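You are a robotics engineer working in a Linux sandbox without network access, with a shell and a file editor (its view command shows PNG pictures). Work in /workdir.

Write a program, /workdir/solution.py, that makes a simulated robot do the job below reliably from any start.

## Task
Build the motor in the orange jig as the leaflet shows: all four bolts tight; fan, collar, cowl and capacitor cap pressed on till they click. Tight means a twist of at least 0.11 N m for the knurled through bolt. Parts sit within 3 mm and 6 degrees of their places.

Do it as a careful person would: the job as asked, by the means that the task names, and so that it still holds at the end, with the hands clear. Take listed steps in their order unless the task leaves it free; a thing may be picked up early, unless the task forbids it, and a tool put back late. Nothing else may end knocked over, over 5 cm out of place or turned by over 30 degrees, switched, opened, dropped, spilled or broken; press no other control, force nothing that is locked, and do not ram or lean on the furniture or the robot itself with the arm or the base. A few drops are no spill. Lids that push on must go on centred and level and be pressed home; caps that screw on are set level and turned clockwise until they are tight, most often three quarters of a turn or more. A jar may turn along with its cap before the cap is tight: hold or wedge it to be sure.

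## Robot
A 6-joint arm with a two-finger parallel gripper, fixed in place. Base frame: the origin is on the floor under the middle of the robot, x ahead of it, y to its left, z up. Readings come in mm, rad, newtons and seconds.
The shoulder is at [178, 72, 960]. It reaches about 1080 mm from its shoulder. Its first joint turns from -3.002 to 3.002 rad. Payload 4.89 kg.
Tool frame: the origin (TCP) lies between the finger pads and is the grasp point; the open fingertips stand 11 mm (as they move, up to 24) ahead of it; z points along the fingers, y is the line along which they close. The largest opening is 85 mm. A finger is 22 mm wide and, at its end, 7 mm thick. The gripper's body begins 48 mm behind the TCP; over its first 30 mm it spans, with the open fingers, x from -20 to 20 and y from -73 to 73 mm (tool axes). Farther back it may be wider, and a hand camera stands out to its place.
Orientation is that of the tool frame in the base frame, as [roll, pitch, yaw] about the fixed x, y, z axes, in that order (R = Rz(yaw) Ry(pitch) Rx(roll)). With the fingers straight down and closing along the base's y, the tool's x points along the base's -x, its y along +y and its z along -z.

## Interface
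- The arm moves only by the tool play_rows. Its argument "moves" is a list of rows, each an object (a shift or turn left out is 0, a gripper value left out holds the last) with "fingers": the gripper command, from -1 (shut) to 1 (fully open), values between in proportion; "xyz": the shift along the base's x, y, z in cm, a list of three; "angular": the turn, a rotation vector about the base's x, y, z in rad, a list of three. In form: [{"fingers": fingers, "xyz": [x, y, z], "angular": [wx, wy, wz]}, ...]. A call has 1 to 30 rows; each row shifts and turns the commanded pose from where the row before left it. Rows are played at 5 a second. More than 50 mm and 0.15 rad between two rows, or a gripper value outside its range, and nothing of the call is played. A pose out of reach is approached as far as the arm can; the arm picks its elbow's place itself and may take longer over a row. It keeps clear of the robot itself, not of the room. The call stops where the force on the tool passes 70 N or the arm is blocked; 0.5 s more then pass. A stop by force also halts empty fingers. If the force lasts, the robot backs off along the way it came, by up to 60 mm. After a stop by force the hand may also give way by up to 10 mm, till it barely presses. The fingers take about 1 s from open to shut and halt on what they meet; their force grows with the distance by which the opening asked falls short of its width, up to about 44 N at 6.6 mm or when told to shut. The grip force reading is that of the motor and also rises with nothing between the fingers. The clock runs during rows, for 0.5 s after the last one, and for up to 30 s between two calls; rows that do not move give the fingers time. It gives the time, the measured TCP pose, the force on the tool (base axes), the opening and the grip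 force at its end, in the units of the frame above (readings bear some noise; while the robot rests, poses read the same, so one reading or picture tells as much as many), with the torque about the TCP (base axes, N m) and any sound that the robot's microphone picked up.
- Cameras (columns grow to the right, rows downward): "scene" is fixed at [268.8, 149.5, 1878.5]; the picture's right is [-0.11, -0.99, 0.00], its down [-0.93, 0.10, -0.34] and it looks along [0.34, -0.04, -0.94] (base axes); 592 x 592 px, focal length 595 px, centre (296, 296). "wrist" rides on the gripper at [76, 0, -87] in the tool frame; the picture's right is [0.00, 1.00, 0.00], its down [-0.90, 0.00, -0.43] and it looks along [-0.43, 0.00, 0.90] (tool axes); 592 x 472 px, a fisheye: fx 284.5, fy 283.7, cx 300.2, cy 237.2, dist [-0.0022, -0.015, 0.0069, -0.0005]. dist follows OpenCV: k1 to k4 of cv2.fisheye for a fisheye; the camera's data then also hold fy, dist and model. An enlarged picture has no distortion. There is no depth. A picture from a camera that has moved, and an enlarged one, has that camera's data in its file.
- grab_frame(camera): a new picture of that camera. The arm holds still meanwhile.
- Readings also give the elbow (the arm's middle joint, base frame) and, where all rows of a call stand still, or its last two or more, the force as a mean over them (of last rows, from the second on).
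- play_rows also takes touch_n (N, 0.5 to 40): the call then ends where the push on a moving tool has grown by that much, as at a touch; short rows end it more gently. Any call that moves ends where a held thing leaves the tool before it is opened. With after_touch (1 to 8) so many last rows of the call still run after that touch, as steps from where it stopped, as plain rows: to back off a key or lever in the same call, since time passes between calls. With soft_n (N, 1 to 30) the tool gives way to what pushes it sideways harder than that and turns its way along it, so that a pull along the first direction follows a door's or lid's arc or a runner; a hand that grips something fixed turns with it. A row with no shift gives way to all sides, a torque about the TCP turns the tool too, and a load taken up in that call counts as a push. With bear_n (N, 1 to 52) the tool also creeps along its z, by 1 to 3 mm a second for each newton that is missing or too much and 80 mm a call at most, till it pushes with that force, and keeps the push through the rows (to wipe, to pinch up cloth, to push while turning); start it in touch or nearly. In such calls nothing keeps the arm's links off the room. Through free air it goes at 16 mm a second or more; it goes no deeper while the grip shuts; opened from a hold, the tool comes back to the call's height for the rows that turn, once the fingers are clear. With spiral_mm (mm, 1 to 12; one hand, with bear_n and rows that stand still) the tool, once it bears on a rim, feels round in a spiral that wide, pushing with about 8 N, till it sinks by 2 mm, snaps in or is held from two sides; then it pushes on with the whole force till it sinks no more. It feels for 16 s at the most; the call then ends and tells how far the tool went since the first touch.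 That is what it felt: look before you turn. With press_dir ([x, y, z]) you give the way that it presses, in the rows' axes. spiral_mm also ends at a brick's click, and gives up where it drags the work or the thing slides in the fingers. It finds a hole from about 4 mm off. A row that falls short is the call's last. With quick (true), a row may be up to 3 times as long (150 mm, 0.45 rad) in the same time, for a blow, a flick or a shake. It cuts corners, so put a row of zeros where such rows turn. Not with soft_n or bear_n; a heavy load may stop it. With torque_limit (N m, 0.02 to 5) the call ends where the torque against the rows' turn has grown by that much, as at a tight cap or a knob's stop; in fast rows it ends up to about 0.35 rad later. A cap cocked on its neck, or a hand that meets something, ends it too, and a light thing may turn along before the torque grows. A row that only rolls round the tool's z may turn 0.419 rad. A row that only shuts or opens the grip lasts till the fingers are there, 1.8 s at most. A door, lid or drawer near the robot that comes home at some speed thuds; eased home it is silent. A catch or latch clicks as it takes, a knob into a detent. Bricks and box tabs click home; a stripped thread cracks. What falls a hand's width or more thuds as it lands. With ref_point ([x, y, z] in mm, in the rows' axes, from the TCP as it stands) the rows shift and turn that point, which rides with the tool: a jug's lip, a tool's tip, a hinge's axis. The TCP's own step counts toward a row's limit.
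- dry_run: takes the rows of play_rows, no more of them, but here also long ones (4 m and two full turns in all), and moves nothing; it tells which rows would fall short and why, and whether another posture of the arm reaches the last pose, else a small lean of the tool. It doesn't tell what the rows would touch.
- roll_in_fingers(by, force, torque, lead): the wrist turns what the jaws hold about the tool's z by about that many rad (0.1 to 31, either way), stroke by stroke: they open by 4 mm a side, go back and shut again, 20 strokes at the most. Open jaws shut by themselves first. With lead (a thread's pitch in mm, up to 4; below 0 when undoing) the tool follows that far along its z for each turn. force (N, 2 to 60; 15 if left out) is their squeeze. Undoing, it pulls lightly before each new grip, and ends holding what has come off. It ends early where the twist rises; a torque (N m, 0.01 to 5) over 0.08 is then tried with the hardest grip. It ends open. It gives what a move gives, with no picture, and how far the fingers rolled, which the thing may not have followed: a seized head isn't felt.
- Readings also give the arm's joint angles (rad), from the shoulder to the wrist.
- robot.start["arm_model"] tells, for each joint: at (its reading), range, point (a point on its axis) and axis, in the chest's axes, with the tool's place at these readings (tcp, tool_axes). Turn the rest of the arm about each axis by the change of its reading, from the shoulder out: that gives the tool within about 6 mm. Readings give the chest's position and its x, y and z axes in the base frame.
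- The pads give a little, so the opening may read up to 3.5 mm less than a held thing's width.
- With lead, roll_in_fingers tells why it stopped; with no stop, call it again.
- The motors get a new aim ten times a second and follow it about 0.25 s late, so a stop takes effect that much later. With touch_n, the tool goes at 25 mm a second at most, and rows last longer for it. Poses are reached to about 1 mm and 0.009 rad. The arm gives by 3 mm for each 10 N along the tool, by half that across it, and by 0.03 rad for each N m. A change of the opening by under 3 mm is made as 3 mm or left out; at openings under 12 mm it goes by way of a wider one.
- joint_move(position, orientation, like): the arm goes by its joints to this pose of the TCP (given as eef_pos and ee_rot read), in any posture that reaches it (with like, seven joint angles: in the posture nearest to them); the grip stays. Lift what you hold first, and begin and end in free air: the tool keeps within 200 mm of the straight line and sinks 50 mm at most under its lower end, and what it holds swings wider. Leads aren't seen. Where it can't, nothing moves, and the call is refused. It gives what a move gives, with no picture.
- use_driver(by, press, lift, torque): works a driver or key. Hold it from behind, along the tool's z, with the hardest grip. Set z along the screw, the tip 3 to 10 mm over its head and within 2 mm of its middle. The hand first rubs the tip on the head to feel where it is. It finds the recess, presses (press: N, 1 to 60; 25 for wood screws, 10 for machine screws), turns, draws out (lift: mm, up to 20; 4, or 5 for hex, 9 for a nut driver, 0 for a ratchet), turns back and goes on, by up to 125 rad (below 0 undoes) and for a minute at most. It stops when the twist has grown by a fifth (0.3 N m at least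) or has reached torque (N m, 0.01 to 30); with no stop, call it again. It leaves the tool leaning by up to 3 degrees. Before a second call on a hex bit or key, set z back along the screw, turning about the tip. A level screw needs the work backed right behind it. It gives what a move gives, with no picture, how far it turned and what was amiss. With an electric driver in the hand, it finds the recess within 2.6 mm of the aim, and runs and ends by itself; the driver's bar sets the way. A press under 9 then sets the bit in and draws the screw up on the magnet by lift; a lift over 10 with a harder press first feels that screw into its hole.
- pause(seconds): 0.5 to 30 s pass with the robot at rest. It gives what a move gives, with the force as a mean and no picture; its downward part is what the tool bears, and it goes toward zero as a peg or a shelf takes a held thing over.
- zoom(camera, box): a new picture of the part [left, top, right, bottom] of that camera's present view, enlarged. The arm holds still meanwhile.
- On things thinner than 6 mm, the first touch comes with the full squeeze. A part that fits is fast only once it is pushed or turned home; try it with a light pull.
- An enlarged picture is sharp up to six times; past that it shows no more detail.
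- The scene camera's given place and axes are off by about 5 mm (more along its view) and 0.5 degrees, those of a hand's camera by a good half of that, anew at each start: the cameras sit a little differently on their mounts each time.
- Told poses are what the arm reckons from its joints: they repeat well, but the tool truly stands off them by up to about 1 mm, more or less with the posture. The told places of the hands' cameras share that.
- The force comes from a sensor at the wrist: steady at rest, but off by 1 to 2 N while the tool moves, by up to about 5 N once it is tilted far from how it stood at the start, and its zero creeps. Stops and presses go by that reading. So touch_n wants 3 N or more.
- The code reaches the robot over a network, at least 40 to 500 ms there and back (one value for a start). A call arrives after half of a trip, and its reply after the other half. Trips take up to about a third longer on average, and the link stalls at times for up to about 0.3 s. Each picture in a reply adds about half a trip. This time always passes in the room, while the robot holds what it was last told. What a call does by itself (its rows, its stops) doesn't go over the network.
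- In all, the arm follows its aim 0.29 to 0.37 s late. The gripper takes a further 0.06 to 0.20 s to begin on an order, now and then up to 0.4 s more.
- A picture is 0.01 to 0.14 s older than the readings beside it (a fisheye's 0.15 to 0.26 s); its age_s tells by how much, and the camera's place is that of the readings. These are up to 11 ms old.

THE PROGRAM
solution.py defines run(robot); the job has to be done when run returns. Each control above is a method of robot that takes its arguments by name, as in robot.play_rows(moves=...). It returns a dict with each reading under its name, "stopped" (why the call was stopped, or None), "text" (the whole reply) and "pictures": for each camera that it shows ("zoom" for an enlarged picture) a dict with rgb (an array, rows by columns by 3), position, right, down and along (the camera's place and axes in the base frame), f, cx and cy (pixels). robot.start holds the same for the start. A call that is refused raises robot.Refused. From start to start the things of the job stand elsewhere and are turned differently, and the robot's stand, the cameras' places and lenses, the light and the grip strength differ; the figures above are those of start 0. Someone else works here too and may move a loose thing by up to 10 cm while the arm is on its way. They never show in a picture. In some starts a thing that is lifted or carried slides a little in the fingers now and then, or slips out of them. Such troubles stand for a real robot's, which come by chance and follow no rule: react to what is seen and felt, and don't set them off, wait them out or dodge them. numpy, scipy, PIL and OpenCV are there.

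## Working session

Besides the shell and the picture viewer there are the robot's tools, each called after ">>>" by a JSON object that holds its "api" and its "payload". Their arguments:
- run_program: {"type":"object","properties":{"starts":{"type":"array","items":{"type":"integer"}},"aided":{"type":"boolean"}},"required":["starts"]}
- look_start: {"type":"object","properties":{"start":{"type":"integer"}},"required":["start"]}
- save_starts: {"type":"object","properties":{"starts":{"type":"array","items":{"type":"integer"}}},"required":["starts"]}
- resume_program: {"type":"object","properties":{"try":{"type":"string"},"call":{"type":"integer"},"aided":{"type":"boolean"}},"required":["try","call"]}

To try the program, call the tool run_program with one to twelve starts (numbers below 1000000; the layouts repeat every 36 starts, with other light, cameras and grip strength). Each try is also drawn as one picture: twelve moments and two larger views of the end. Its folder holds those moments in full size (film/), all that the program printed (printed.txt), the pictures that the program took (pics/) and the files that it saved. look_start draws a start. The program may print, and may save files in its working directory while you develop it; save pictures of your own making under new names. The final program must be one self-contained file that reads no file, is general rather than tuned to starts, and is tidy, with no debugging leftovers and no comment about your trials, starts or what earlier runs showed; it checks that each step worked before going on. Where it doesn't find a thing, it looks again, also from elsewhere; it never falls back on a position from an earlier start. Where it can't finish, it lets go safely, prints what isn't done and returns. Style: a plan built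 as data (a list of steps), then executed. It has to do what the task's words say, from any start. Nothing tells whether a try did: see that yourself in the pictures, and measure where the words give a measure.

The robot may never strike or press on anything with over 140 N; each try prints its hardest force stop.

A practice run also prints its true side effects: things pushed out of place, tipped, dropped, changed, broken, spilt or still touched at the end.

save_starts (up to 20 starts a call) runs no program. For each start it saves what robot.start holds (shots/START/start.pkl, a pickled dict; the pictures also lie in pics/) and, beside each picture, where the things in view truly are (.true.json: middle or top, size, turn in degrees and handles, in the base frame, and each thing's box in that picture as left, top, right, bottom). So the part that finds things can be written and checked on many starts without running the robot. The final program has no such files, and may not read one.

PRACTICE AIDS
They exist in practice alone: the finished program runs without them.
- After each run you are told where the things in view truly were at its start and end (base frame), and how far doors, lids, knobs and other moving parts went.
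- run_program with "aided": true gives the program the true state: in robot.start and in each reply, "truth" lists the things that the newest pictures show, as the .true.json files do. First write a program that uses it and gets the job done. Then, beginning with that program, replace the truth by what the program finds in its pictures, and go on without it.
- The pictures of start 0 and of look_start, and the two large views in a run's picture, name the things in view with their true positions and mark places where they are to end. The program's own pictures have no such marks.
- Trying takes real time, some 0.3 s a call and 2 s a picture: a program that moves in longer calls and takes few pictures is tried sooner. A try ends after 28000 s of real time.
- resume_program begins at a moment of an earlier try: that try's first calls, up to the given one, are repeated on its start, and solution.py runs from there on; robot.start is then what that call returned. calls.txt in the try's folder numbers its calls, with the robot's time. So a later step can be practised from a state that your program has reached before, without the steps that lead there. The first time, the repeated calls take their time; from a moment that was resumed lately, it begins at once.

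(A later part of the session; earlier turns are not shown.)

```bash
cd /workdir; cat src/i_job.py src/g_hands.py
```

```text
from h_scout import *  # dev

# ---------------------------------------------------------------- the plan


@dataclass
class Step:
    """action: the method of Job that does it. A part's seat lies at `offset`, turned by `yaw`, in the frame of the
    step named by `on`. It can first meet something `entry` over its seat, and may be let go `release` over it."""
    action: str
    name: str
    kind: str = ""
    on: str = ""
    offset: tuple = (0, 0, 0)
    entry: float = 0.0
    release: float = 2.0
    yaw: float = 0.0
    mark: str = ""


PLAN = [
    Step("measure", "jig"),
    Step("survey", "parts"),
    Step("clear", "room in the jig"),
    Step("place", "front shield", "front shield", "jig", (0, 0, 34), entry=7),
    Step("place", "front bearing", "bearing", "front shield", (0, 0, 13), entry=5, release=3.5),
    Step("place", "stator", "stator", "front shield", (0, 0, 8), entry=8, yaw=-QUARTER),
    Step("stand", "rotor upright in the rack", "rotor"),
    Step("place", "rotor", "rotor", "front shield", (0, 0, -27), entry=56, release=20, mark="stator"),
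    Step("place", "sleeve", "sleeve", "rotor", (0, 0, 88), entry=70, release=22),
    Step("place", "rear bearing", "bearing", "rotor", (0, 0, 107), entry=51, release=6),
    Step("place", "washer", "washer", "rotor", (0, 0, 116), entry=42, release=6),
    Step("place", "rear shield", "rear shield", "stator", (0, 0, 68), entry=55),
    *(Step("place", f"bolt {k + 1}", "bolt", "rear shield", (*hole, -69.2), entry=78, release=20, mark="rear shield")
      for k, hole in enumerate(BOLT_HOLES)),
    *(Step("tighten", f"bolt {k} tight", on=f"bolt {k}") for k in (1, 3, 2, 4)),
    Step("press", "fan", "fan", "rear shield", (0, 0, 22.8), entry=32, release=5),
    Step("press", "collar", "collar", "rear shield", (0, 0, 45), entry=11, release=5),
    Step("press", "cowl", "cowl", "rear shield", (0, 0, 2.8), entry=52, release=6, mark="rear shield"),
    Step("place", "capacitor", "capacitor", "stator", (*CUP, 9), entry=25, release=8),
    Step("press", "capacitor cap", "cap", "capacitor", (0, 0, 48), entry=8, release=3.5),
    Step("leave", "hands clear"),
]
TRIES = 7
# A bolt: the grip that clears the shaft, the twist (N m), the thread's pitch and its length (rad).
BOLT_GRIP, BOLT_TWIST, BOLT_PITCH, BOLT_THREAD = (14.8, 87), 0.18, 0.8, 8 * np.pi


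class Job:
    """Carries out the steps of the plan; each can be tried again after a trouble."""

    def __init__(self, robot):
        self.arm = Arm(robot)
        self.eye = Eye(self.arm)
        self.bench = self.hands = self.scout = self.seat = None
        self.parts, self.earlier_clicks = {}, 0
        self.troubles = (Trouble, robot.Refused, ArithmeticError, LookupError, TypeError, ValueError, cv2.error)

    def do(self, step):
        """Tries the step until it has worked; returns whether it did."""
        self.seat, self.earlier_clicks = None, self.arm.clicks
        for attempt in range(TRIES):
            try:
                if attempt:
                    self.recover(step)
                getattr(self, step.action)(step)
                return True
            except self.troubles as trouble:
                print(f"{step.name}: {trouble}")
        return False

    def recover(self, step):
        if self.hands:
            self.hands.withdraw()
            for thing in [thing for thing in self.bench.things if thing.astray]:
                self.scout.find_again(thing, self.seat if thing is self.parts.get(step.name) else None)
                if thing.astray:
                    self.uncover(thing)
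                    raise Trouble(f"the {thing.kind} is not to be seen")

    def uncover(self, lost):
        """A lost part may have rolled under the motor's first part: takes that off again, if nothing is on it yet."""
        fitted = [thing for thing in self.parts.values() if not thing.loose and thing.kind != "jig"]
        if len(fitted) == 1:
            lost.at, fitted[0].loose = self.bench.frame, True
            self.set_aside(fitted[0], self.hands.choose_grasp)

    def give_up(self):
        """Puts down what is held and lifts the hand clear, as far as that can be done."""
        for _ in range(3 if self.hands else 0):
            try:
                return self.hands.withdraw()
            except self.troubles as trouble:
                print(f"letting go: {trouble}")

    # -- getting ready

    def measure(self, step):
        self.bench = Bench(find_jig(self.arm, self.eye))
        self.hands = Hands(self.arm, self.eye, self.bench)
        self.scout = Scout(self.hands)
        self.scout.measure_jig()
        self.parts[step.name] = self.bench.one("jig")

    def survey(self, step):
        self.scout.survey()

    def clear(self, step):
        """Moves the parts that lie where the motor is to stand, or that it would leave no room to take."""
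        bench, rotor = self.bench, self.bench.one("rotor")
        if np.abs(apply(inverse(bench.frame) @ rotor.at, rotor.shape.hull())[:, :2]).max(1).min() < 75:
            self.stand(step)
        motor = {"jig": bench.one("jig")}
        for later in (later for later in PLAN if later.kind):
            fixed = [thing for thing in bench.things if not thing.loose or thing.socket] + list(motor.values())
            for thing in (thing for thing in bench.all(later.kind) if not thing.socket):
                nearer = shifted(thing.at, 4 * unit((bench.frame[:3, 3] - thing.middle) * [1, 1, 0]))
                if not self.hands.choose_grasp(thing, [nearer], 1.0, fixed)[0]:
                    self.set_aside(thing, self.make_room)
            if later.on:
                motor[later.name] = Thing(later.kind, motor[later.on].at @ upright(later.offset, later.yaw))

    def stand(self, step):
        """Stands the rotor in the rack's hole, long end up, where it can be taken from above."""
        hands, rotor, rack = self.hands, self.bench.one("rotor"), self.bench.one("rack")
        if not rotor.lying:
            return
        self.scout.go_and_see(rack.at[:3, 3], 230, yaw_of(self.bench.frame))
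        hands.locate(rack, 4)
        rack.astray, self.parts[step.name] = False, rotor
        seats = alike(rotor.shape, rack.at @ pose([0, 0, RACK_FLOOR]))
        self.bring(rotor, seats, ROTOR_SOCKET, 25, lambda grasp: grasp.width > 40 and 0 < grasp.pitch < 1, rack)
        hands.let_go(self.seat)
        if not hands.locate(rotor, 3):
            raise Trouble("the rotor does not stand in the rack")
        rotor.socket = ROTOR_SOCKET

    # -- moving parts

    def open_places(self, thing):
        """Poses on free parts of the table, from which the part is easy to take."""
        spots = self.bench.open_spots(thing, self.arm.shoulder)
        if thing.lying:
            return [on_its_side(thing.shape, spot, np.arctan2(*(spot - self.arm.shoulder)[1::-1]) + turned)
                    for spot in spots for turned in np.r_[TURNS[5:10], -TURNS[5:10]]]
        return [upright(spot, yaw) for spot in spots for yaw in TURNS]

    def set_aside(self, thing, choose):
        """Moves a part to an open place, with a grasp from `choose`; returns whether there was one."""
        grasp, place = choose(thing, self.open_places(thing), 1.0)
        if grasp:
            self.hands.note("aside", thing.kind, grasp.pitch, grasp.width)  # dev
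            self.hands.take(thing, grasp)
            self.hands.lower(place, 0.0, 6.0)
            self.hands.let_go(place)
            thing.socket = 0.0
            if not self.hands.locate(thing, 10):
                raise Trouble(f"the {thing.kind} did not stay where it was put")
        return bool(grasp)

    def make_room(self, thing, seats, release, suits=lambda grasp: True):
        """Chooses a grasp and a seat, and first sets aside the loose parts that would be in the way."""
        hands, bench, ends = self.hands, self.bench, np.array([thing.middle, seats[0][:3, 3]])
        away = {other: np.linalg.norm(ends - other.middle, axis=1).min()
                for other in bench.others(thing) if other.loose and not other.socket}
        near = sorted((other for other in away if away[other] < 220), key=away.get)
        for cleared in [[]] + [[other] for other in near[:5]] + [near]:
            grasp, seat = hands.choose_grasp(thing, seats, release, bench.others(thing, *cleared), suits)
            if grasp and not cleared:
                return grasp, seat
            if grasp:
                poses = (thing.at, shifted(seat, release * UP))
                in_the_way = [other for other in cleared if min(hands.merit(grasp, at, [other]) for at in poses) < 0]
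                if all(self.set_aside(other, hands.choose_grasp) for other in in_the_way):
                    return hands.choose_grasp(thing, seats, release, bench.others(thing), suits)
        return None, None

    def bring(self, thing, seats, entry, release, suits=lambda grasp: True, mark=None):
        """Takes the part and lowers it onto one of the seats, by way of an open place if no grasp suits both."""
        grasp, seat = self.make_room(thing, seats, release, suits)
        if not grasp and not thing.socket and self.set_aside(thing, self.make_room):
            grasp, seat = self.make_room(thing, seats, release, suits)
        if not grasp:
            thing.astray = not thing.socket
            raise Trouble(f"there is no room to take the {thing.kind}")
        self.seat = seat
        self.hands.note("grasp", thing.kind, grasp.pitch, grasp.aside, grasp.width)  # dev
        self.hands.take(thing, grasp)
        self.hands.lower(seat, entry, release, mark)

    # -- assembling

    def part_and_seats(self, step):
        if step.name not in self.parts:
            free = [thing for thing in self.bench.all(step.kind) if thing.loose]
            self.parts[step.name] = min(free, key=lambda thing: np.linalg.norm(thing.middle - self.bench.frame[:3, 3]))
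        thing = self.parts[step.name]
        return thing, alike(thing.shape, self.parts[step.on].at @ upright(step.offset, step.yaw))

    @staticmethod
    def sits(thing, seat, proud=0.0):
        """Whether the part was last seen on this seat, or no more than `proud` over it."""
        x, y, z = (thing.at - seat)[:3, 3]
        turned = wrap(yaw_of(thing.at) - yaw_of(seat), thing.shape.period) if thing.shape.period else 0.0
        slack = 3.0 if thing.shape.slender else 1.6
        level_enough = lean_of(thing.at) < min(0.07, 2 / thing.shape.radius)
        return np.hypot(x, y) < 2.4 and -slack < z < slack + proud and level_enough and abs(turned) < 0.07

    def accept(self, thing, seat):
        """Checks that the part sits on its seat, and notes where exactly."""
        if not self.sits(thing, seat):
            self.hands.note("askew", (thing.at - seat)[:3, 3], lean_of(thing.at))  # dev
            raise Trouble(f"the {thing.kind} does not sit right")
        yaw = yaw_of(seat) + (wrap(yaw_of(thing.at) - yaw_of(seat), thing.shape.period) if thing.shape.period else 0.0)
        thing.at, thing.loose = upright(np.r_[thing.middle[:2], seat[2, 3]], yaw), False

    def put_on(self, thing, seats, step):
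        self.bring(thing, seats, step.entry, step.release, mark=self.parts.get(step.mark))
        felt_home = abs(self.hands.above(self.seat)) < 2.2
        self.hands.let_go(self.seat)
        thing.socket = step.entry
        if not (felt_home and self.hands.locate(thing, 3) or self.hands.locate(thing, 3, PROPPED)):
            raise Trouble(f"the {thing.kind} is not on its seat")

    def place(self, step):
        """Puts the part on its seat; but first the one that it belongs on, if that had to come off."""
        if self.parts[step.on].loose:
            self.clear(step)
            self.place(next(earlier for earlier in PLAN if earlier.name == step.on))
        thing, seats = self.part_and_seats(step)
        if thing.kind == "rotor":
            self.stand(step)
        if not self.sits(thing, seats[0]):
            self.put_on(thing, seats, step)
        self.accept(thing, seats[0])

    def tighten(self, step):
        """Rolls the bolt's head between the fingers until its thread is used up and the twist is reached."""
        arm, hands, bolt = self.arm, self.hands, self.parts[step.on]
        bolt.at = upright(bolt.at[:3, 3], np.arctan2(*(bolt.middle - arm.shoulder)[1::-1]))
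        hands.straddle(bolt, Grasp(0.0, 0.0, *BOLT_GRIP))
        for _ in range(4):
            reply = arm.note(arm.robot.roll_in_fingers(by=31, force=15, torque=BOLT_TWIST, lead=BOLT_PITCH))
            turned = min(reply.get("fingers rolled", 0.0), BOLT_THREAD - bolt.turned)
            bolt.at, bolt.turned = shifted(bolt.at, -BOLT_PITCH * turned / (2 * np.pi) * UP), bolt.turned + turned
            if reply["stopped"]:
                break
        hands.rise(40)
        if "torque asked" not in (reply["stopped"] or ""):
            raise Trouble("the bolt does not come tight")
        if bolt.turned < 0.75 * BOLT_THREAD:
            raise Trouble("the bolt binds before its head is down")

    @property
    def clicked(self):
        return self.arm.clicks > self.earlier_clicks

    def press(self, step):
        """Puts the part on, and presses it until it has clicked."""
        thing, seats = self.part_and_seats(step)
        if not self.clicked:
            self.put_on(thing, seats, step)
            if not self.sits(thing, seats[0], step.release):
                raise Trouble(f"the {thing.kind} does not sit right")
        if not self.clicked:
            self.hands.press(thing, self.seat)
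        if not self.clicked:
            raise Trouble(f"the {thing.kind} does not click")
        thing.at = self.seat  # dev
        self.hands.locate(thing, 3, PROPPED)  # dev
        self.hands.note("FINAL", (thing.at - self.seat)[:3, 3])  # dev
        thing.at, thing.loose, thing.astray = self.seat, False, False

    def leave(self, step):
        self.hands.rise(80)


def run(robot):
    job = Job(robot)
    for done, step in enumerate(PLAN):
        print_step(job, step)  # dev
        if not job.do(step):
            job.give_up()
            print("Not done: " + ", ".join(step.name for step in PLAN[done:]))
            return
    print("The motor is built.")
from f_eye import *  # dev

# ---------------------------------------------------------------- handling

# The pitches and offsets of grasps, the handiest first.
END_STYLES = [(0, 0), (0.25, 0), (-0.25, 0), (0, 4.5), (0, -4.5), (0.5, 0), (-0.5, 0), (0.25, 4), (-0.25, -4),
              (0.75, 0), (-0.75, 0)]
SIDE_STYLES = [(pitch, 0) for pitch in (0.785, 0.6, 0.95, 1.2, 1.5, -1.5, -1.2, -0.95, -0.7, 1.95, -1.95, 2.2, -2.2)]
ENDWISE_STYLES = [(QUARTER, aside) for aside in (0, 6, -6)]
# How far back from a grasp the hand's room is checked.
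APPROACH = (0, 7, 15, 23, 31, 40, 50, 60, 70, 83, 98, 115)
PRESS_FORCES = (13, 21, 29, 37, 45, 52)
TURNS = np.arange(24) * np.pi / 12


def alike(shape, at):
    """The poses in which the shape looks as it does in this one."""
    return [at @ upright([0, 0, 0], yaw) for yaw in (np.arange(0, 6.28, shape.period) if shape.period else TURNS)]
< truncated lines 305-397 >
...   def gap(shift):
            far = np.linalg.norm(shift)
            way = [shifted(tool, min(gone, far) * unit(shift) + max(gone - far, 0) * UP) for gone in range(6, 160, 6)]
            return self.bench.room(self.swept(balls, way), others, 2.5).min() - 0.02 * far

        backward = [-unit(tool[:3, 2] * [1, 1, steep]) for steep in (1, 0.25)]
        sideways = [level(bearing) + 0.3 * UP for bearing in TURNS[::2]]
        best = max((far * way for far in (0, 12, 25, 40, 60) for way in backward), key=gap)
        if gap(best) < 0.7:
            aside = max((far * way for far in (8, 16, 30, 50) for way in sideways), key=gap)
            best = aside if gap(aside) > gap(best) + 0.7 else best
        if best.any():
            self.note("drawn out", best, gap(0 * best), gap(best))  # dev
            self.arm.follow([[shifted(tool, best)]], step=10)
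        return best

    # -- looking

    def look_at(self, thing, margin):
        reach = max(thing.shape.radius, thing.shape.height / 2)
        return self.eye.look(thing.middle, reach + margin, self.bench.screens(thing, self.held))

    def locate(self, thing, span, propped=FLAT):
        """Measures afresh where a resting thing is; tells whether it was found within the span."""
        view, shape = self.look_at(thing, span + 6), thing.shape
        at, share = fit_near([view], shape, thing.at, span)
        if propped and share < 0.8:
            raised = search([view], shape, [shifted(thing.at, z * UP) for z in range(-2, 16, 2)], span, keep=3)
            other, better = best_fit([view], shape, raised, PROPPED)
            if better > max(share + 0.1, 0.62):
                at, share = other, better
        self.seen("locate", view, thing, at, share)  # dev
        thing.astray = share < 0.47 - thing.shine
        if not thing.astray:
            thing.at = at
        return not thing.astray

    def in_sight(self, thing):
        """Whether most of the thing can be seen from where the camera is."""
        eye, points = (self.arm.tool @ self.eye.mount)[:3, 3], thing.shape.edges[:, :3]
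        screens = [(self.arm.tool, finger_solids(self.arm.opening)), *self.bench.screens(thing)]
        return screened(screens, apply(thing.at, points), eye).mean() < 0.4

    def check_hold(self, doubtful=False):
        """Measures afresh how the part sits in the fingers, in which it may have slid or turned. A picture tells
        little of how far off a slender part is, so short of doubt that is taken to slide downward only."""
        thing, tool, shape = self.held, self.arm.tool, self.held.shape
        if abs(self.arm.opening - self.gripped) > 2.5:
            raise Trouble(f"the {thing.kind} has slipped in the fingers")
        earlier, thing.at = thing.at, tool @ self.in_hand
        view, axes = self.look_at(thing, 12), tool[:3, :3]
        at, share = fit([view], shape, thing.at, (0.3, 0.6, 0.15, 0.003, 0.002, 0.01), axes, (5, 3, 2))
        if share < 0.8:
            pads, best = apply(tool, [0, 0, tip_ahead(self.gripped) - 5]), share + 0.12
            lever = np.linalg.norm(apply(at, shape.edges[:, :3]) - pads, axis=1).max()
            tilts = np.linspace(-0.2, 0.2, 2 * int(0.13 * lever) + 3)
            guesses = [nudged(at, np.array([0, 0, 0, roll, tilt, 0]), pads, axes) for tilt in tilts
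                       for roll in (0, -0.02, 0.02, -0.04, 0.04) if not roll or shape.slender or abs(tilt) < 0.001]
            guesses += [at @ upright([0, 0, 0], twist) for twist in np.arange(-12, 13) * 0.03 if shape.period]
            wary = shape.slender and not doubtful and share > 0.3
            if wary:
                ways, play = unit(UP + thing.at[:3, :3] @ earlier[2, :3])[None], 0.5
            else:
                ways, play = axes[:, [0, 2]].T, 2.0
            for guess in search([view], shape, guesses, 10, ways, keep=4):
                slid, better = fit([view], shape, guess, play * np.array([1, 1, 1, 0.008, 0.02, 0.02]), axes)
                self.seen("hold-loose", view, thing, slid, better)  # dev
                risen = (apply(slid @ inverse(tool @ self.as_taken), pads) - pads)[2]
                worth = better - (2.5 if wary else 0.5) * lean_of(inverse(thing.at) @ slid) - 0.08 * max(risen - 0.5, 0)
                if worth > best:
                    at, share, best = slid, better, worth
        self.seen("hold", view, thing, at, share)  # dev
        if share < min(0.25, 0.5 * view.edges_of(shape, at)[2]):
            raise Trouble(f"the {thing.kind} is not seen in the fingers")
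        thing.at, self.in_hand = at, inverse(tool) @ at
        return view

    def drift(self, view, mark):
        """The shift by which a fixed thing seems off its place in this picture, from the arm's present posture."""
        view.screens = view.screens[:1] + self.bench.screens(mark)
        at, share = fit([view], mark.shape, mark.at, (1, 1, 0.2, 0.002, 0.002, 0.005), reaches=(6, 3, 2))
        self.seen("mark", view, mark, at, share)  # dev
        enough = np.clip(1.2 * view.edges_of(mark.shape, at)[2], 0.15, 0.5)
        return at @ inverse(mark.at) if share > enough else np.eye(4)

    # -- choosing a grasp

    def needs_pinch(self, thing):
        """A thin part that lies flat can only be nipped by the pads' corners."""
        return thing.shape.height < 3 and not self.bench.on_rest(thing)

    def grasps(self, thing, pitch, aside):
        if pitch == QUARTER:
            return [endwise_grasp(azimuth, grip, aside, roll) for grip in FACE_GRIPS[thing.kind] for azimuth in TURNS
                    for roll in (QUARTER, -QUARTER)]
        if thing.lying:
            return [Grasp(azimuth, pitch, *grip) for grip in SIDE_GRIPS[thing.kind] for azimuth in TURNS]
        width, height = END_GRIPS[thing.kind]
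        if self.needs_pinch(thing):
            return [Grasp(azimuth, pitch, width, HEADROOM + 0.3, aside=3.5 * np.sign(pitch) * np.cos(pitch))
                    for azimuth in TURNS if abs(pitch) > 0.4]
        azimuths = TURNS[::12] if thing.kind == "stator" else TURNS
        return [Grasp(azimuth, pitch, width, height, aside=aside) for azimuth in azimuths]

    def merit(self, grasp, at, others, socket=0.0):
        """How good the grasp is with the part at this pose, and for lifting it straight out of a socket there;
        below zero if it won't do."""
        tool = at @ grasp.hand
        if tilt_of(tool) > 1.2 or not all(map(self.arm.reaches, (shifted(tool, (socket + 15) * UP), backed(tool, 45)))):
            return -1.0
        balls = self.swept(grasp.balls, [backed(tool, back) for back in APPROACH])
        gap = self.bench.room(balls, others, 6).min()
        shut = self.bench.room(carried(grasp.pads, [tool]), others, 1).min()
        if gap < 0.7 or shut < 0 or self.bench.headroom(balls).min() < HEADROOM:
            return -1.0
        return gap + 9 - 3 * tilt_of(tool) - 0.2 * abs(grasp.aside) - 0.6 * abs(self.arm.roll(tool))

    def choose_grasp(self, thing, seats, release, others=None, suits=lambda grasp: True):
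        """The best grasp that has room both where the part is and `release` over one of the seats, with that seat."""
        others, best = self.bench.others(thing) if others is None else others, (-np.inf, None, None)
        for style in SIDE_STYLES + ENDWISE_STYLES if thing.lying else END_STYLES:
            options = [(self.merit(grasp, thing.at, others, thing.socket), grasp)
                       for grasp in self.grasps(thing, *style) if suits(grasp)]
            options = [(here - grasp.drawback - 5 * thing.in_vain.count(grasp.style), grasp)
                       for here, grasp in options if here > 0]
            for here, grasp in sorted(options, key=lambda option: -option[0])[:5 if thing.shape.period else 2]:
                there = [self.merit(grasp, shifted(seat, release * UP), others) for seat in seats]
                if max(there) > 0 and here + max(there) > best[0]:
                    best = here + max(there), grasp, seats[np.argmax(there)]
            if best[0] > 24:
                break
        return best[1:]

    # -- taking and putting

    def standoff(self, thing, grasp):
        """How far back along its axis the tool is clear of the part."""
        tool = thing.at @ grasp.hand
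        top = apply(thing.at, thing.shape.hull())[:, 2].max()
        return (top - carried(grasp.balls, [tool])[0, :, 2].min() + 8) / -tool[2, 2]

    def straddle(self, thing, grasp):
        """Brings the open fingers down on both sides of the part."""
        arm, back = self.arm, min(self.standoff(thing, grasp), 70)
        self.travel(self.within_reach(backed(thing.at @ grasp.hand, back + 45)), grasp.opening)
        if not self.locate(thing, 10):
            raise Trouble(f"the {thing.kind} is not where it was")
        arm.move(self.within_reach(backed(thing.at @ grasp.hand, back)), step=25)
        if self.in_sight(thing) and not self.locate(thing, 3):
            raise Trouble(f"the {thing.kind} is not where it was")
        tool = thing.at @ grasp.hand
        snug = grasp.opening - grasp.width < 3
        for aside in (0, 0.6, -0.6, 0, 1.2, -1.2) if snug else (0, 0):
            start = shifted(backed(tool, back), aside * tool[:3, 1])
            arm.trim(start, 0.35 if snug else 0.7)
            touched = arm.feel((tool[2, 3] - arm.place[2]) / tool[2, 2] * tool[:3, 2], 7, 5)
            if not touched or arm.place[2] < tool[2, 3] + 2:
                return
            arm.move(start, step=10)
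        thing.astray = True
        thing.in_vain.append(grasp.style)
        raise Trouble(f"the fingers met something beside the {thing.kind}")

    def take(self, thing, grasp):
        arm = self.arm
        self.straddle(thing, grasp)
        pinch = self.needs_pinch(thing)
        if pinch:
            arm.feel(-4 * UP, 3, 1)
            arm.set_opening(grasp.width + 2)
        arm.set_opening(grasp.width - 2 if pinch else 0)
        miss = inverse(arm.tool) @ thing.at @ grasp.hand
        if pinch:
            arm.shift(6 * UP, 3)
            arm.set_opening(0)
        if abs(arm.opening - grasp.width + 1) > 3:
            arm.set_opening(grasp.opening)
            thing.astray = True
            thing.in_vain.append(grasp.style)
            raise Trouble(f"the fingers missed the {thing.kind}")
        self.held, self.grasp, self.home, self.gripped, arm.loaded = thing, grasp, thing.at, arm.opening, True
        self.in_hand = pose(miss[:3, 3] * [1, 0, 1], turn(turn_vector(miss[:3, :3]) * [0, 1, 0])) @ inverse(grasp.hand)
        self.as_taken = self.in_hand
        if not thing.socket:
            self.home = shifted(self.home, self.draw_out() * [1, 1, 0])
        self.rise(thing.socket + 14)
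        self.check_hold()

    def over(self, seat, height):
        """The tool pose that holds the part this high over its seat."""
        return shifted(seat, height * UP) @ inverse(self.in_hand)

    def above(self, seat):
        """How high the held part is over its seat."""
        return (self.arm.tool @ self.in_hand)[2, 3] - seat[2, 3]

    def lower(self, seat, entry, release, mark=None):
        """Carries the part over its seat and lowers it to `release` or less, feeling for the way in below `entry`.
        `mark` is a thing that the seat belongs to and that is to be seen from there."""
        arm, misses = self.arm, []
        self.travel(self.over(seat, entry + 14))
        view = self.check_hold()
        if mark:
            seat = self.drift(view, mark) @ seat
        for attempt in range(14):
            start = shifted(self.over(seat, entry + 6), likeliest(misses))
            arm.move(start, step=12)
            arm.trim(start)
            arm.feel(-(entry + 8.5) * UP, 8 if self.grasp.width > 39 else 6, 3)
            self.note("lowered", self.above(seat), (arm.tool @ self.in_hand - seat)[:2, 3], arm.force)  # dev
            if self.above(seat) > release and attempt % 3 == 0:
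                self.check_hold(doubtful=attempt > 3)
            if self.above(seat) <= release:
                return
            misses.append((arm.tool @ self.in_hand - seat)[:3, 3] * [1, 1, 0])
            arm.shift((entry + 6 - self.above(seat)) * UP, 10)
        self.held.in_vain.append(self.grasp.style)
        raise Trouble(f"the {self.held.kind} does not go in")

    def release(self):
        self.held, self.arm.loaded = None, False
        self.arm.set_opening(self.grasp.opening)

    def let_go(self, seat):
        thing = self.held
        self.release()
        thing.at = seat
        back = min(self.standoff(thing, self.grasp), 70) + 25
        self.arm.follow([[self.within_reach(backed(self.arm.tool, back))]], step=15)

    def press(self, thing, seat):
        """Pushes on the part's top with the fingertips, harder and harder, until it clicks."""
        arm, others, clicks = self.arm, self.bench.others(thing), self.arm.clicks
        grasp = max((Grasp(azimuth, 0, 11, thing.shape.height, play=0) for azimuth in TURNS),
                    key=lambda grasp: self.merit(grasp, seat, others))
        if self.merit(grasp, seat, others) < 0:
            raise Trouble(f"there is no room to press the {thing.kind}")
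        start = backed(seat @ grasp.hand, 18)
        self.travel(start, grasp.opening)
        arm.trim(start)
        arm.feel(-21 * UP, 5, 3)
        self.note("touched", arm.place[2] - start[2, 3] + 18)  # dev
        for force in PRESS_FORCES:
            if arm.clicks > clicks or arm.place[2] > start[2, 3] - 10:
                break
            arm.play([row()] * 4, bear_n=force)
            self.note("pressed", force, arm.place[2] - start[2, 3] + 18, arm.force)  # dev
        arm.shift(20 * UP, 10)
        self.rise(25)

    def put_back(self):
        """Sets the held part down where it came from; failing that, on an open place, by feel alone."""
        arm, thing = self.arm, self.held
        self.rise(20)
        try:
            self.lower(self.home, thing.socket + 30, max(thing.socket - 15, 0) or 45)
        except Dropped:
            raise
        except Trouble:
            at = arm.tool @ self.in_hand
            lowest = apply(at, thing.shape.hull())[:, 2].min()
            spot = self.bench.open_spots(thing, arm.shoulder)[0]
            self.travel(shifted(arm.tool, spot - [at[0, 3], at[1, 3], lowest - 50]))
            arm.feel(-70 * UP, 6, 4)
        self.let_go(arm.tool @ self.in_hand)

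    def withdraw(self):
        """After a trouble: puts back what is still held, and lifts the hand clear."""
        arm, thing = self.arm, self.held
        if thing:
            arm.rest(1.0)
            thing.at, thing.astray = arm.tool @ self.in_hand, True
            if arm.opening > max(self.gripped - 6, self.gripped / 2):
                self.put_back()
            else:
                self.release()
        self.draw_out()
        self.rise(max(self.bench.table + 200 - arm.place[2], 30))
```

```bash
cd /workdir; ls runs/055_start398 | sed -n 60,120p | tr '\n' ' '; grep -n -i -E "sleeve" runs/055_start398/log.txt | head -40
```

```text
o_294_mark_stator_4.jpg o_297_hold_rotor_87.jpg o_303_locate_rotor_4.jpg o_305_locate_sleeve_4.jpg o_307_locate_sleeve_4.jpg o_311_hold_sleeve_4.jpg o_315_hold_sleeve_4.jpg o_323_scan_sleeve_87.jpg o_325_locate_sleeve_4.jpg o_327_locate_sleeve_4.jpg o_331_hold_sleeve_4.jpg o_335_hold_sleeve_4.jpg o_343_scan_sleeve_87.jpg o_345_locate_sleeve_4.jpg o_347_locate_sleeve_4.jpg o_351_hold_sleeve_4.jpg o_355_hold_sleeve_4.jpg o_363_scan_sleeve_87.jpg o_365_locate_sleeve_4.jpg o_367_locate_sleeve_4.jpg o_371_hold_sleeve_4.jpg o_373_hold_sleeve_4.jpg o_377_hold_sleeve_4.jpg o_385_scan_sleeve_87.jpg o_387_locate_sleeve_4.jpg o_389_locate_sleeve_4.jpg o_393_hold_sleeve_4.jpg o_397_hold_sleeve_4.jpg o_405_scan_sleeve_87.jpg o_407_locate_sleeve_4.jpg o_409_locate_sleeve_4.jpg o_413_hold_sleeve_4.jpg o_417_hold_sleeve_4.jpg o_425_scan_sleeve_87.jpg o_427_locate_sleeve_4.jpg o_429_locate_sleeve_4.jpg o_433_hold_sleeve_4.jpg o_435_hold_sleeve_4.jpg o_439_hold_sleeve_4.jpg pics printed.txt solution.py v 54:   #188 scan sleeve: moved [ 0.12 -0.18  0.01] [ 0. -0.  0.] share 0.95 at [311.6 377.    0. ] 
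209:== sleeve
210:   grasp sleeve 0 0 16
212:   #305 locate sleeve: moved [-1.   -0.34 -0.46] [0. 0. 0.] share 0.92 at [310.6 376.7  -0.4] 
214:   #307 locate sleeve: moved [0.48 0.47 0.1 ] [-0. -0. -0.] share 0.94 at [311.  377.2  -0.3] 
218:   #311 hold-loose sleeve: moved [-6.5  -5.08 11.32] [ 2.6  2.9 -0.1] share 0.28 at [304.2 371.9  24.6] 
219:   #311 hold-loose sleeve: moved [ 0.92  0.93 -2.44] [ 3.  -2.7  0. ] share 0.21 at [311.7 377.9  10.8] 
220:   #311 hold-loose sleeve: moved [-6.25 -5.17 11.05] [ 1.7  1.7 -0. ] share 0.26 at [304.5 371.8  24.3] 
221:   #311 hold-loose sleeve: moved [ 0.81 -0.09 -2.51] [-0.8 -2.1 -0. ] share 0.24 at [311.6 376.9  10.7] 
222:   #311 hold sleeve: moved [ 0.11  0.11 -0.16] [ 0.  0. -0.] share 0.11 at [310.9 377.1  13.1] 
223:!! sleeve: the sleeve is not seen in the fingers
227:   #315 hold-loose sleeve: moved [-6.3  -5.28 11.3 ] [ 2.1  2.5 -0. ] share 0.29 at [304.5 371.9  55.7] 
228:   #315 hold-loose sleeve: moved [-3.4  -4.39  8.82] [ 0.1 -1.5 -0.2] share 0.26 at [307.4 372.8  53.2] 
229:   #315 hold-loose sleeve: moved [-4.03 -5.03 10.78] [ 1.7 -4.3 -0.7] share 0.25 at [306.8 372.1  55.1] 
230:   #315 hold-loose sleeve: moved [ 0.8   0.07 -2.96] [-1.1 -1.4  0. ] share 0.15 at [311.6 377.2  41.4] 
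231:   #315 hold sleeve: moved [ 0.04 -0.13  0.08] [-0.1 -0.1  0. ] share 0.17 at [310.8 377.   44.4] 
238:   #323 scan sleeve: moved [ 0.23 -0.21  0.02] [ 0. -0. -0.] share 0.92 at [193.  543.9   0. ] 
239:   grasp sleeve 0 0 16
241:   #325 locate sleeve: moved [-0.14 -0.39 -0.24] [ 0. -0. -0.] share 0.97 at [192.9 543.6  -0.2] 
243:   #327 locate sleeve: moved [ 0.16  0.13 -0.28] [ 0.  -0.1 -0. ] share 0.90 at [193.1 543.7  -0.5] 
247:   #331 hold-loose sleeve: moved [-3.52 -5.11  7.93] [0.8 2.  0. ] share 0.28 at [189.3 538.3  21.8] 
248:   #331 hold-loose sleeve: moved [-2.65 -4.52  6.78] [ 0.8  0.2 -0. ] share 0.27 at [190.2 538.9  20.7] 
249:   #331 hold-loose sleeve: moved [ 2.48  4.29 -9.15] [-4.5  2.5 -0. ] share 0.29 at [195.3 547.7   4.8] 
250:   #331 hold-loose sleeve: moved [ 1.02  2.36 -2.84] [ 5.5 -2.7  0.3] share 0.34 at [193.9 545.7  11.1] 
251:   #331 hold sleeve: moved [-0.01 -0.04  0.07] [-0.  -0.1  0. ] share 0.23 at [192.8 543.3  14. ] 
252:!! sleeve: the sleeve is not seen in the fingers
256:   #335 hold-loose sleeve: moved [-3.27 -5.04  7.81] [ 0.8  1.3 -0. ] share 0.20 at [190.4 539.3  51.1] 
257:   #335 hold-loose sleeve: moved [ 2.49  3.97 -9.1 ] [-6.   3.1  0.2] share 0.28 at [196.1 548.4  34.2] 
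258:   #335 hold-loose sleeve: moved [-3.74 -5.57  9.02] [ 1.3  1.8 -0. ] share 0.17 at [189.9 538.8  52.3] 
259:   #335 hold-loose sleeve: moved [-0.1   0.53 -5.07] [-9.   6.  -0.8] share 0.26 at [193.6 544.9  38.2] 
260:   #335 hold sleeve: moved [-0.01 -0.03  0.06] [ 0.  -0.1  0. ] share 0.20 at [193.6 544.4  43.4] 
267:   #343 scan sleeve: moved [ 0.44 -0.18  0.01] [ 0.  0. -0.] share 0.91 at [ 65.5 671.    0. ] 
268:   grasp sleeve 0 0 16
270:   #345 locate sleeve: moved [-0.13 -0.83 -0.27] [0. 0. 0.] share 0.95 at [ 65.4 670.2  -0.3] 
272:   #347 locate sleeve: moved [-0.1   0.24 -0.32] [0. 0. 0.] share 0.91 at [ 65.3 670.4  -0.6] 
276:   #351 hold-loose sleeve: moved [-2.02 -6.92 11.25] [ 1.8  1.6 -0. ] share 0.34 at [ 62.8 663.   25.3] 
277:   #351 hold-loose sleeve: moved [-1.63 -6.51 10.41] [ 1.1  0.3 -0.1] share 0.19 at [ 63.2 663.5  24.4] 
278:   #351 hold-loose sleeve: moved [ 1.29  4.39 -8.01] [-5.4  1.7 -0.1] share 0.19 at [ 66.1 674.4   6. ] 
279:   #351 hold-loose sleeve: moved [ -2.91 -10.27   7.93] [-11.8   3.6  -0.4] share 0.24 at [ 61.9 659.7  21.9] 
280:   #351 hold sleeve: moved [ 0.06 -0.15  0.03] [-0. -0.  0.] share 0.20 at [ 64.9 669.8  14. ] 
```

```bash
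cd /workdir; python3 -c "
import cv2,numpy as np
ims=[cv2.resize(cv2.imread('runs/055_start398/'+n),(500,500)) for n in ['o_307_locate_sleeve_4.jpg','o_311_hold_sleeve_4.jpg','o_331_hold_sleeve_4.jpg','o_294_hold_rotor_4.jpg','o_239_hold_stator_4.jpg','o_351_hold_sleeve_4.jpg']]
cv2.imwrite('/tmp/m1.png',np.vstack([np.hstack(ims[:3]),np.hstack(ims[3:])]))"; sed -n 15,112p src/g_hands.py
```

```text
def alike(shape, at):
    """The poses in which the shape looks as it does in this one."""
    return [at @ upright([0, 0, 0], yaw) for yaw in (np.arange(0, 6.28, shape.period) if shape.period else TURNS)]


def likeliest(misses):
    """Where to try for a hole next, after these places were tried in vain."""
    aims = grid(4, 0.33)
    odds = np.exp(-np.linalg.norm(aims, axis=1))
    for miss in misses:
        odds *= 1 - 0.9 * np.exp(-(np.linalg.norm(aims - miss, axis=1) / 1.2) ** 2)
    return aims[odds.argmax()]


class Hands:
    """Takes, carries and sets down the things on the bench."""

    def __init__(self, arm, eye, bench):
        self.arm, self.eye, self.bench = arm, eye, bench
        self.held = self.grasp = self.in_hand = self.as_taken = self.home = self.gripped = None

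    # -- moving

    def within_reach(self, tool):
        inward = -unit((tool[:3, 3] - self.arm.shoulder) * [1, 1, 0])
        return next(filter(self.arm.reaches, (shifted(tool, far * inward) for far in range(0, 300, 4))), tool)

    def swept(self, balls, way):
        """These balls of the hand, with those of the arm, at each pose of the way."""
        return np.concatenate([carried(balls, way), [self.arm.links(tool) for tool in way]], 1)

    def lowest(self, way, balls, gap):
        """For each pose of the way, the least height of the tool that leaves this gap."""
        swept, others = self.swept(balls, way), self.bench.others(self.held)
        low = gap - self.bench.headroom(swept)
        high = low + 384

        def free(lift):
            return self.bench.room(swept + lift[:, None, None] * [0, 0, 1, 0], others, gap) >= gap

        high = np.where(free(low), low, high)
        for _ in range(6):
            middle = (low + high) / 2
            clear = free(middle)
            low, high = np.where(clear, low, middle), np.where(clear, middle, high)
        return high + [step[2, 3] for step in way]

    def balls(self, opening=None):
        """Balls that cover the hand, on its way to this opening, and what it holds."""
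        openings = (self.arm.opening, opening or self.arm.opening)
        hull = apply(self.in_hand, self.held.shape.hull()) if self.held else np.zeros((0, 3))
        return np.vstack([hand_balls(max(openings), tip_ahead(min(openings))), np.c_[hull, np.zeros(len(hull))]])

    def travel(self, goal, opening=None):
        """Goes to the goal clear of everything. A part is carried low, and round things rather than over them."""
        arm, balls = self.arm, self.balls(opening)
        across = (goal[:3, 3] - arm.place) * [1, 1, 0]
        swing = np.linalg.norm(turn_vector(goal[:3, :3] @ arm.tool[:3, :3].T))
        straight = arm.way(goal, int(max(np.linalg.norm(across) / 18, 6 * swing, 2)))
        if self.held is None:
            route = self.lifted(straight, balls, 20, 0, max(arm.place[2], goal[2, 3]))
        else:
            bulges = np.linalg.norm(across) * np.array([0, 0.15, -0.15, 0.3, -0.3, 0.5, -0.5])
            route = min((self.carry_route(straight, balls, bulge * unit(np.cross(UP, across))) for bulge in bulges),
                        key=lambda option: option[0])[1]
        arm.follow([route[:1], route[1:], [goal]], step=25 if self.held else 45, opening=opening)

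    def lifted(self, way, balls, gap, steepness, heights):
        """The way, raised from these heights to leave the gap, and drawn in where it would be out of reach."""
        route, apart = way, np.abs(np.subtract.outer(*[np.arange(len(way))] * 2))
        for _ in range(2):
            least = self.lowest(route, balls, gap)
            heights = np.maximum(heights, (least - steepness * np.maximum(apart - 1, 0)).max(1))
            raised = [shifted(step, (height - step[2, 3]) * UP) for step, height in zip(way, heights)]
            route = [self.within_reach(step) for step in raised]
            if np.allclose(route, raised):
                break
        return route

    def carry_route(self, straight, balls, bulge):
        """The way, bent sideways by the bulge and following the heights of the things below: (cost, poses)."""
        way = [shifted(step, np.sin(s) * bulge) for step, s in zip(straight, np.linspace(0, np.pi, len(straight)))]
        route = self.lifted(way, balls, 14, 45, self.bench.table)
        places = np.array([step[:3, 3] for step in route])
        astray = np.linalg.norm((places - np.array(way)[:, :3, 3])[:, :2], axis=1) + 50 * ~self.bench.spans(places, 50)
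        lengths = np.linalg.norm(np.gradient(places[:, :2], axis=0), axis=1)
        return (lengths * (self.bench.headroom(carried(balls, route)) + 20 + 10 * astray)).sum(), route

    def rise(self, by):
        self.arm.follow([[self.within_reach(shifted(self.arm.tool, by * UP))]], step=15)

    def draw_out(self):
        """Draws the hand back, or else aside, from under what overhangs it; returns that shift."""
        tool, balls, others = self.arm.tool, self.balls(), self.bench.others(self.held)

        def gap(shift):
            far = np.linalg.norm(shift)
```

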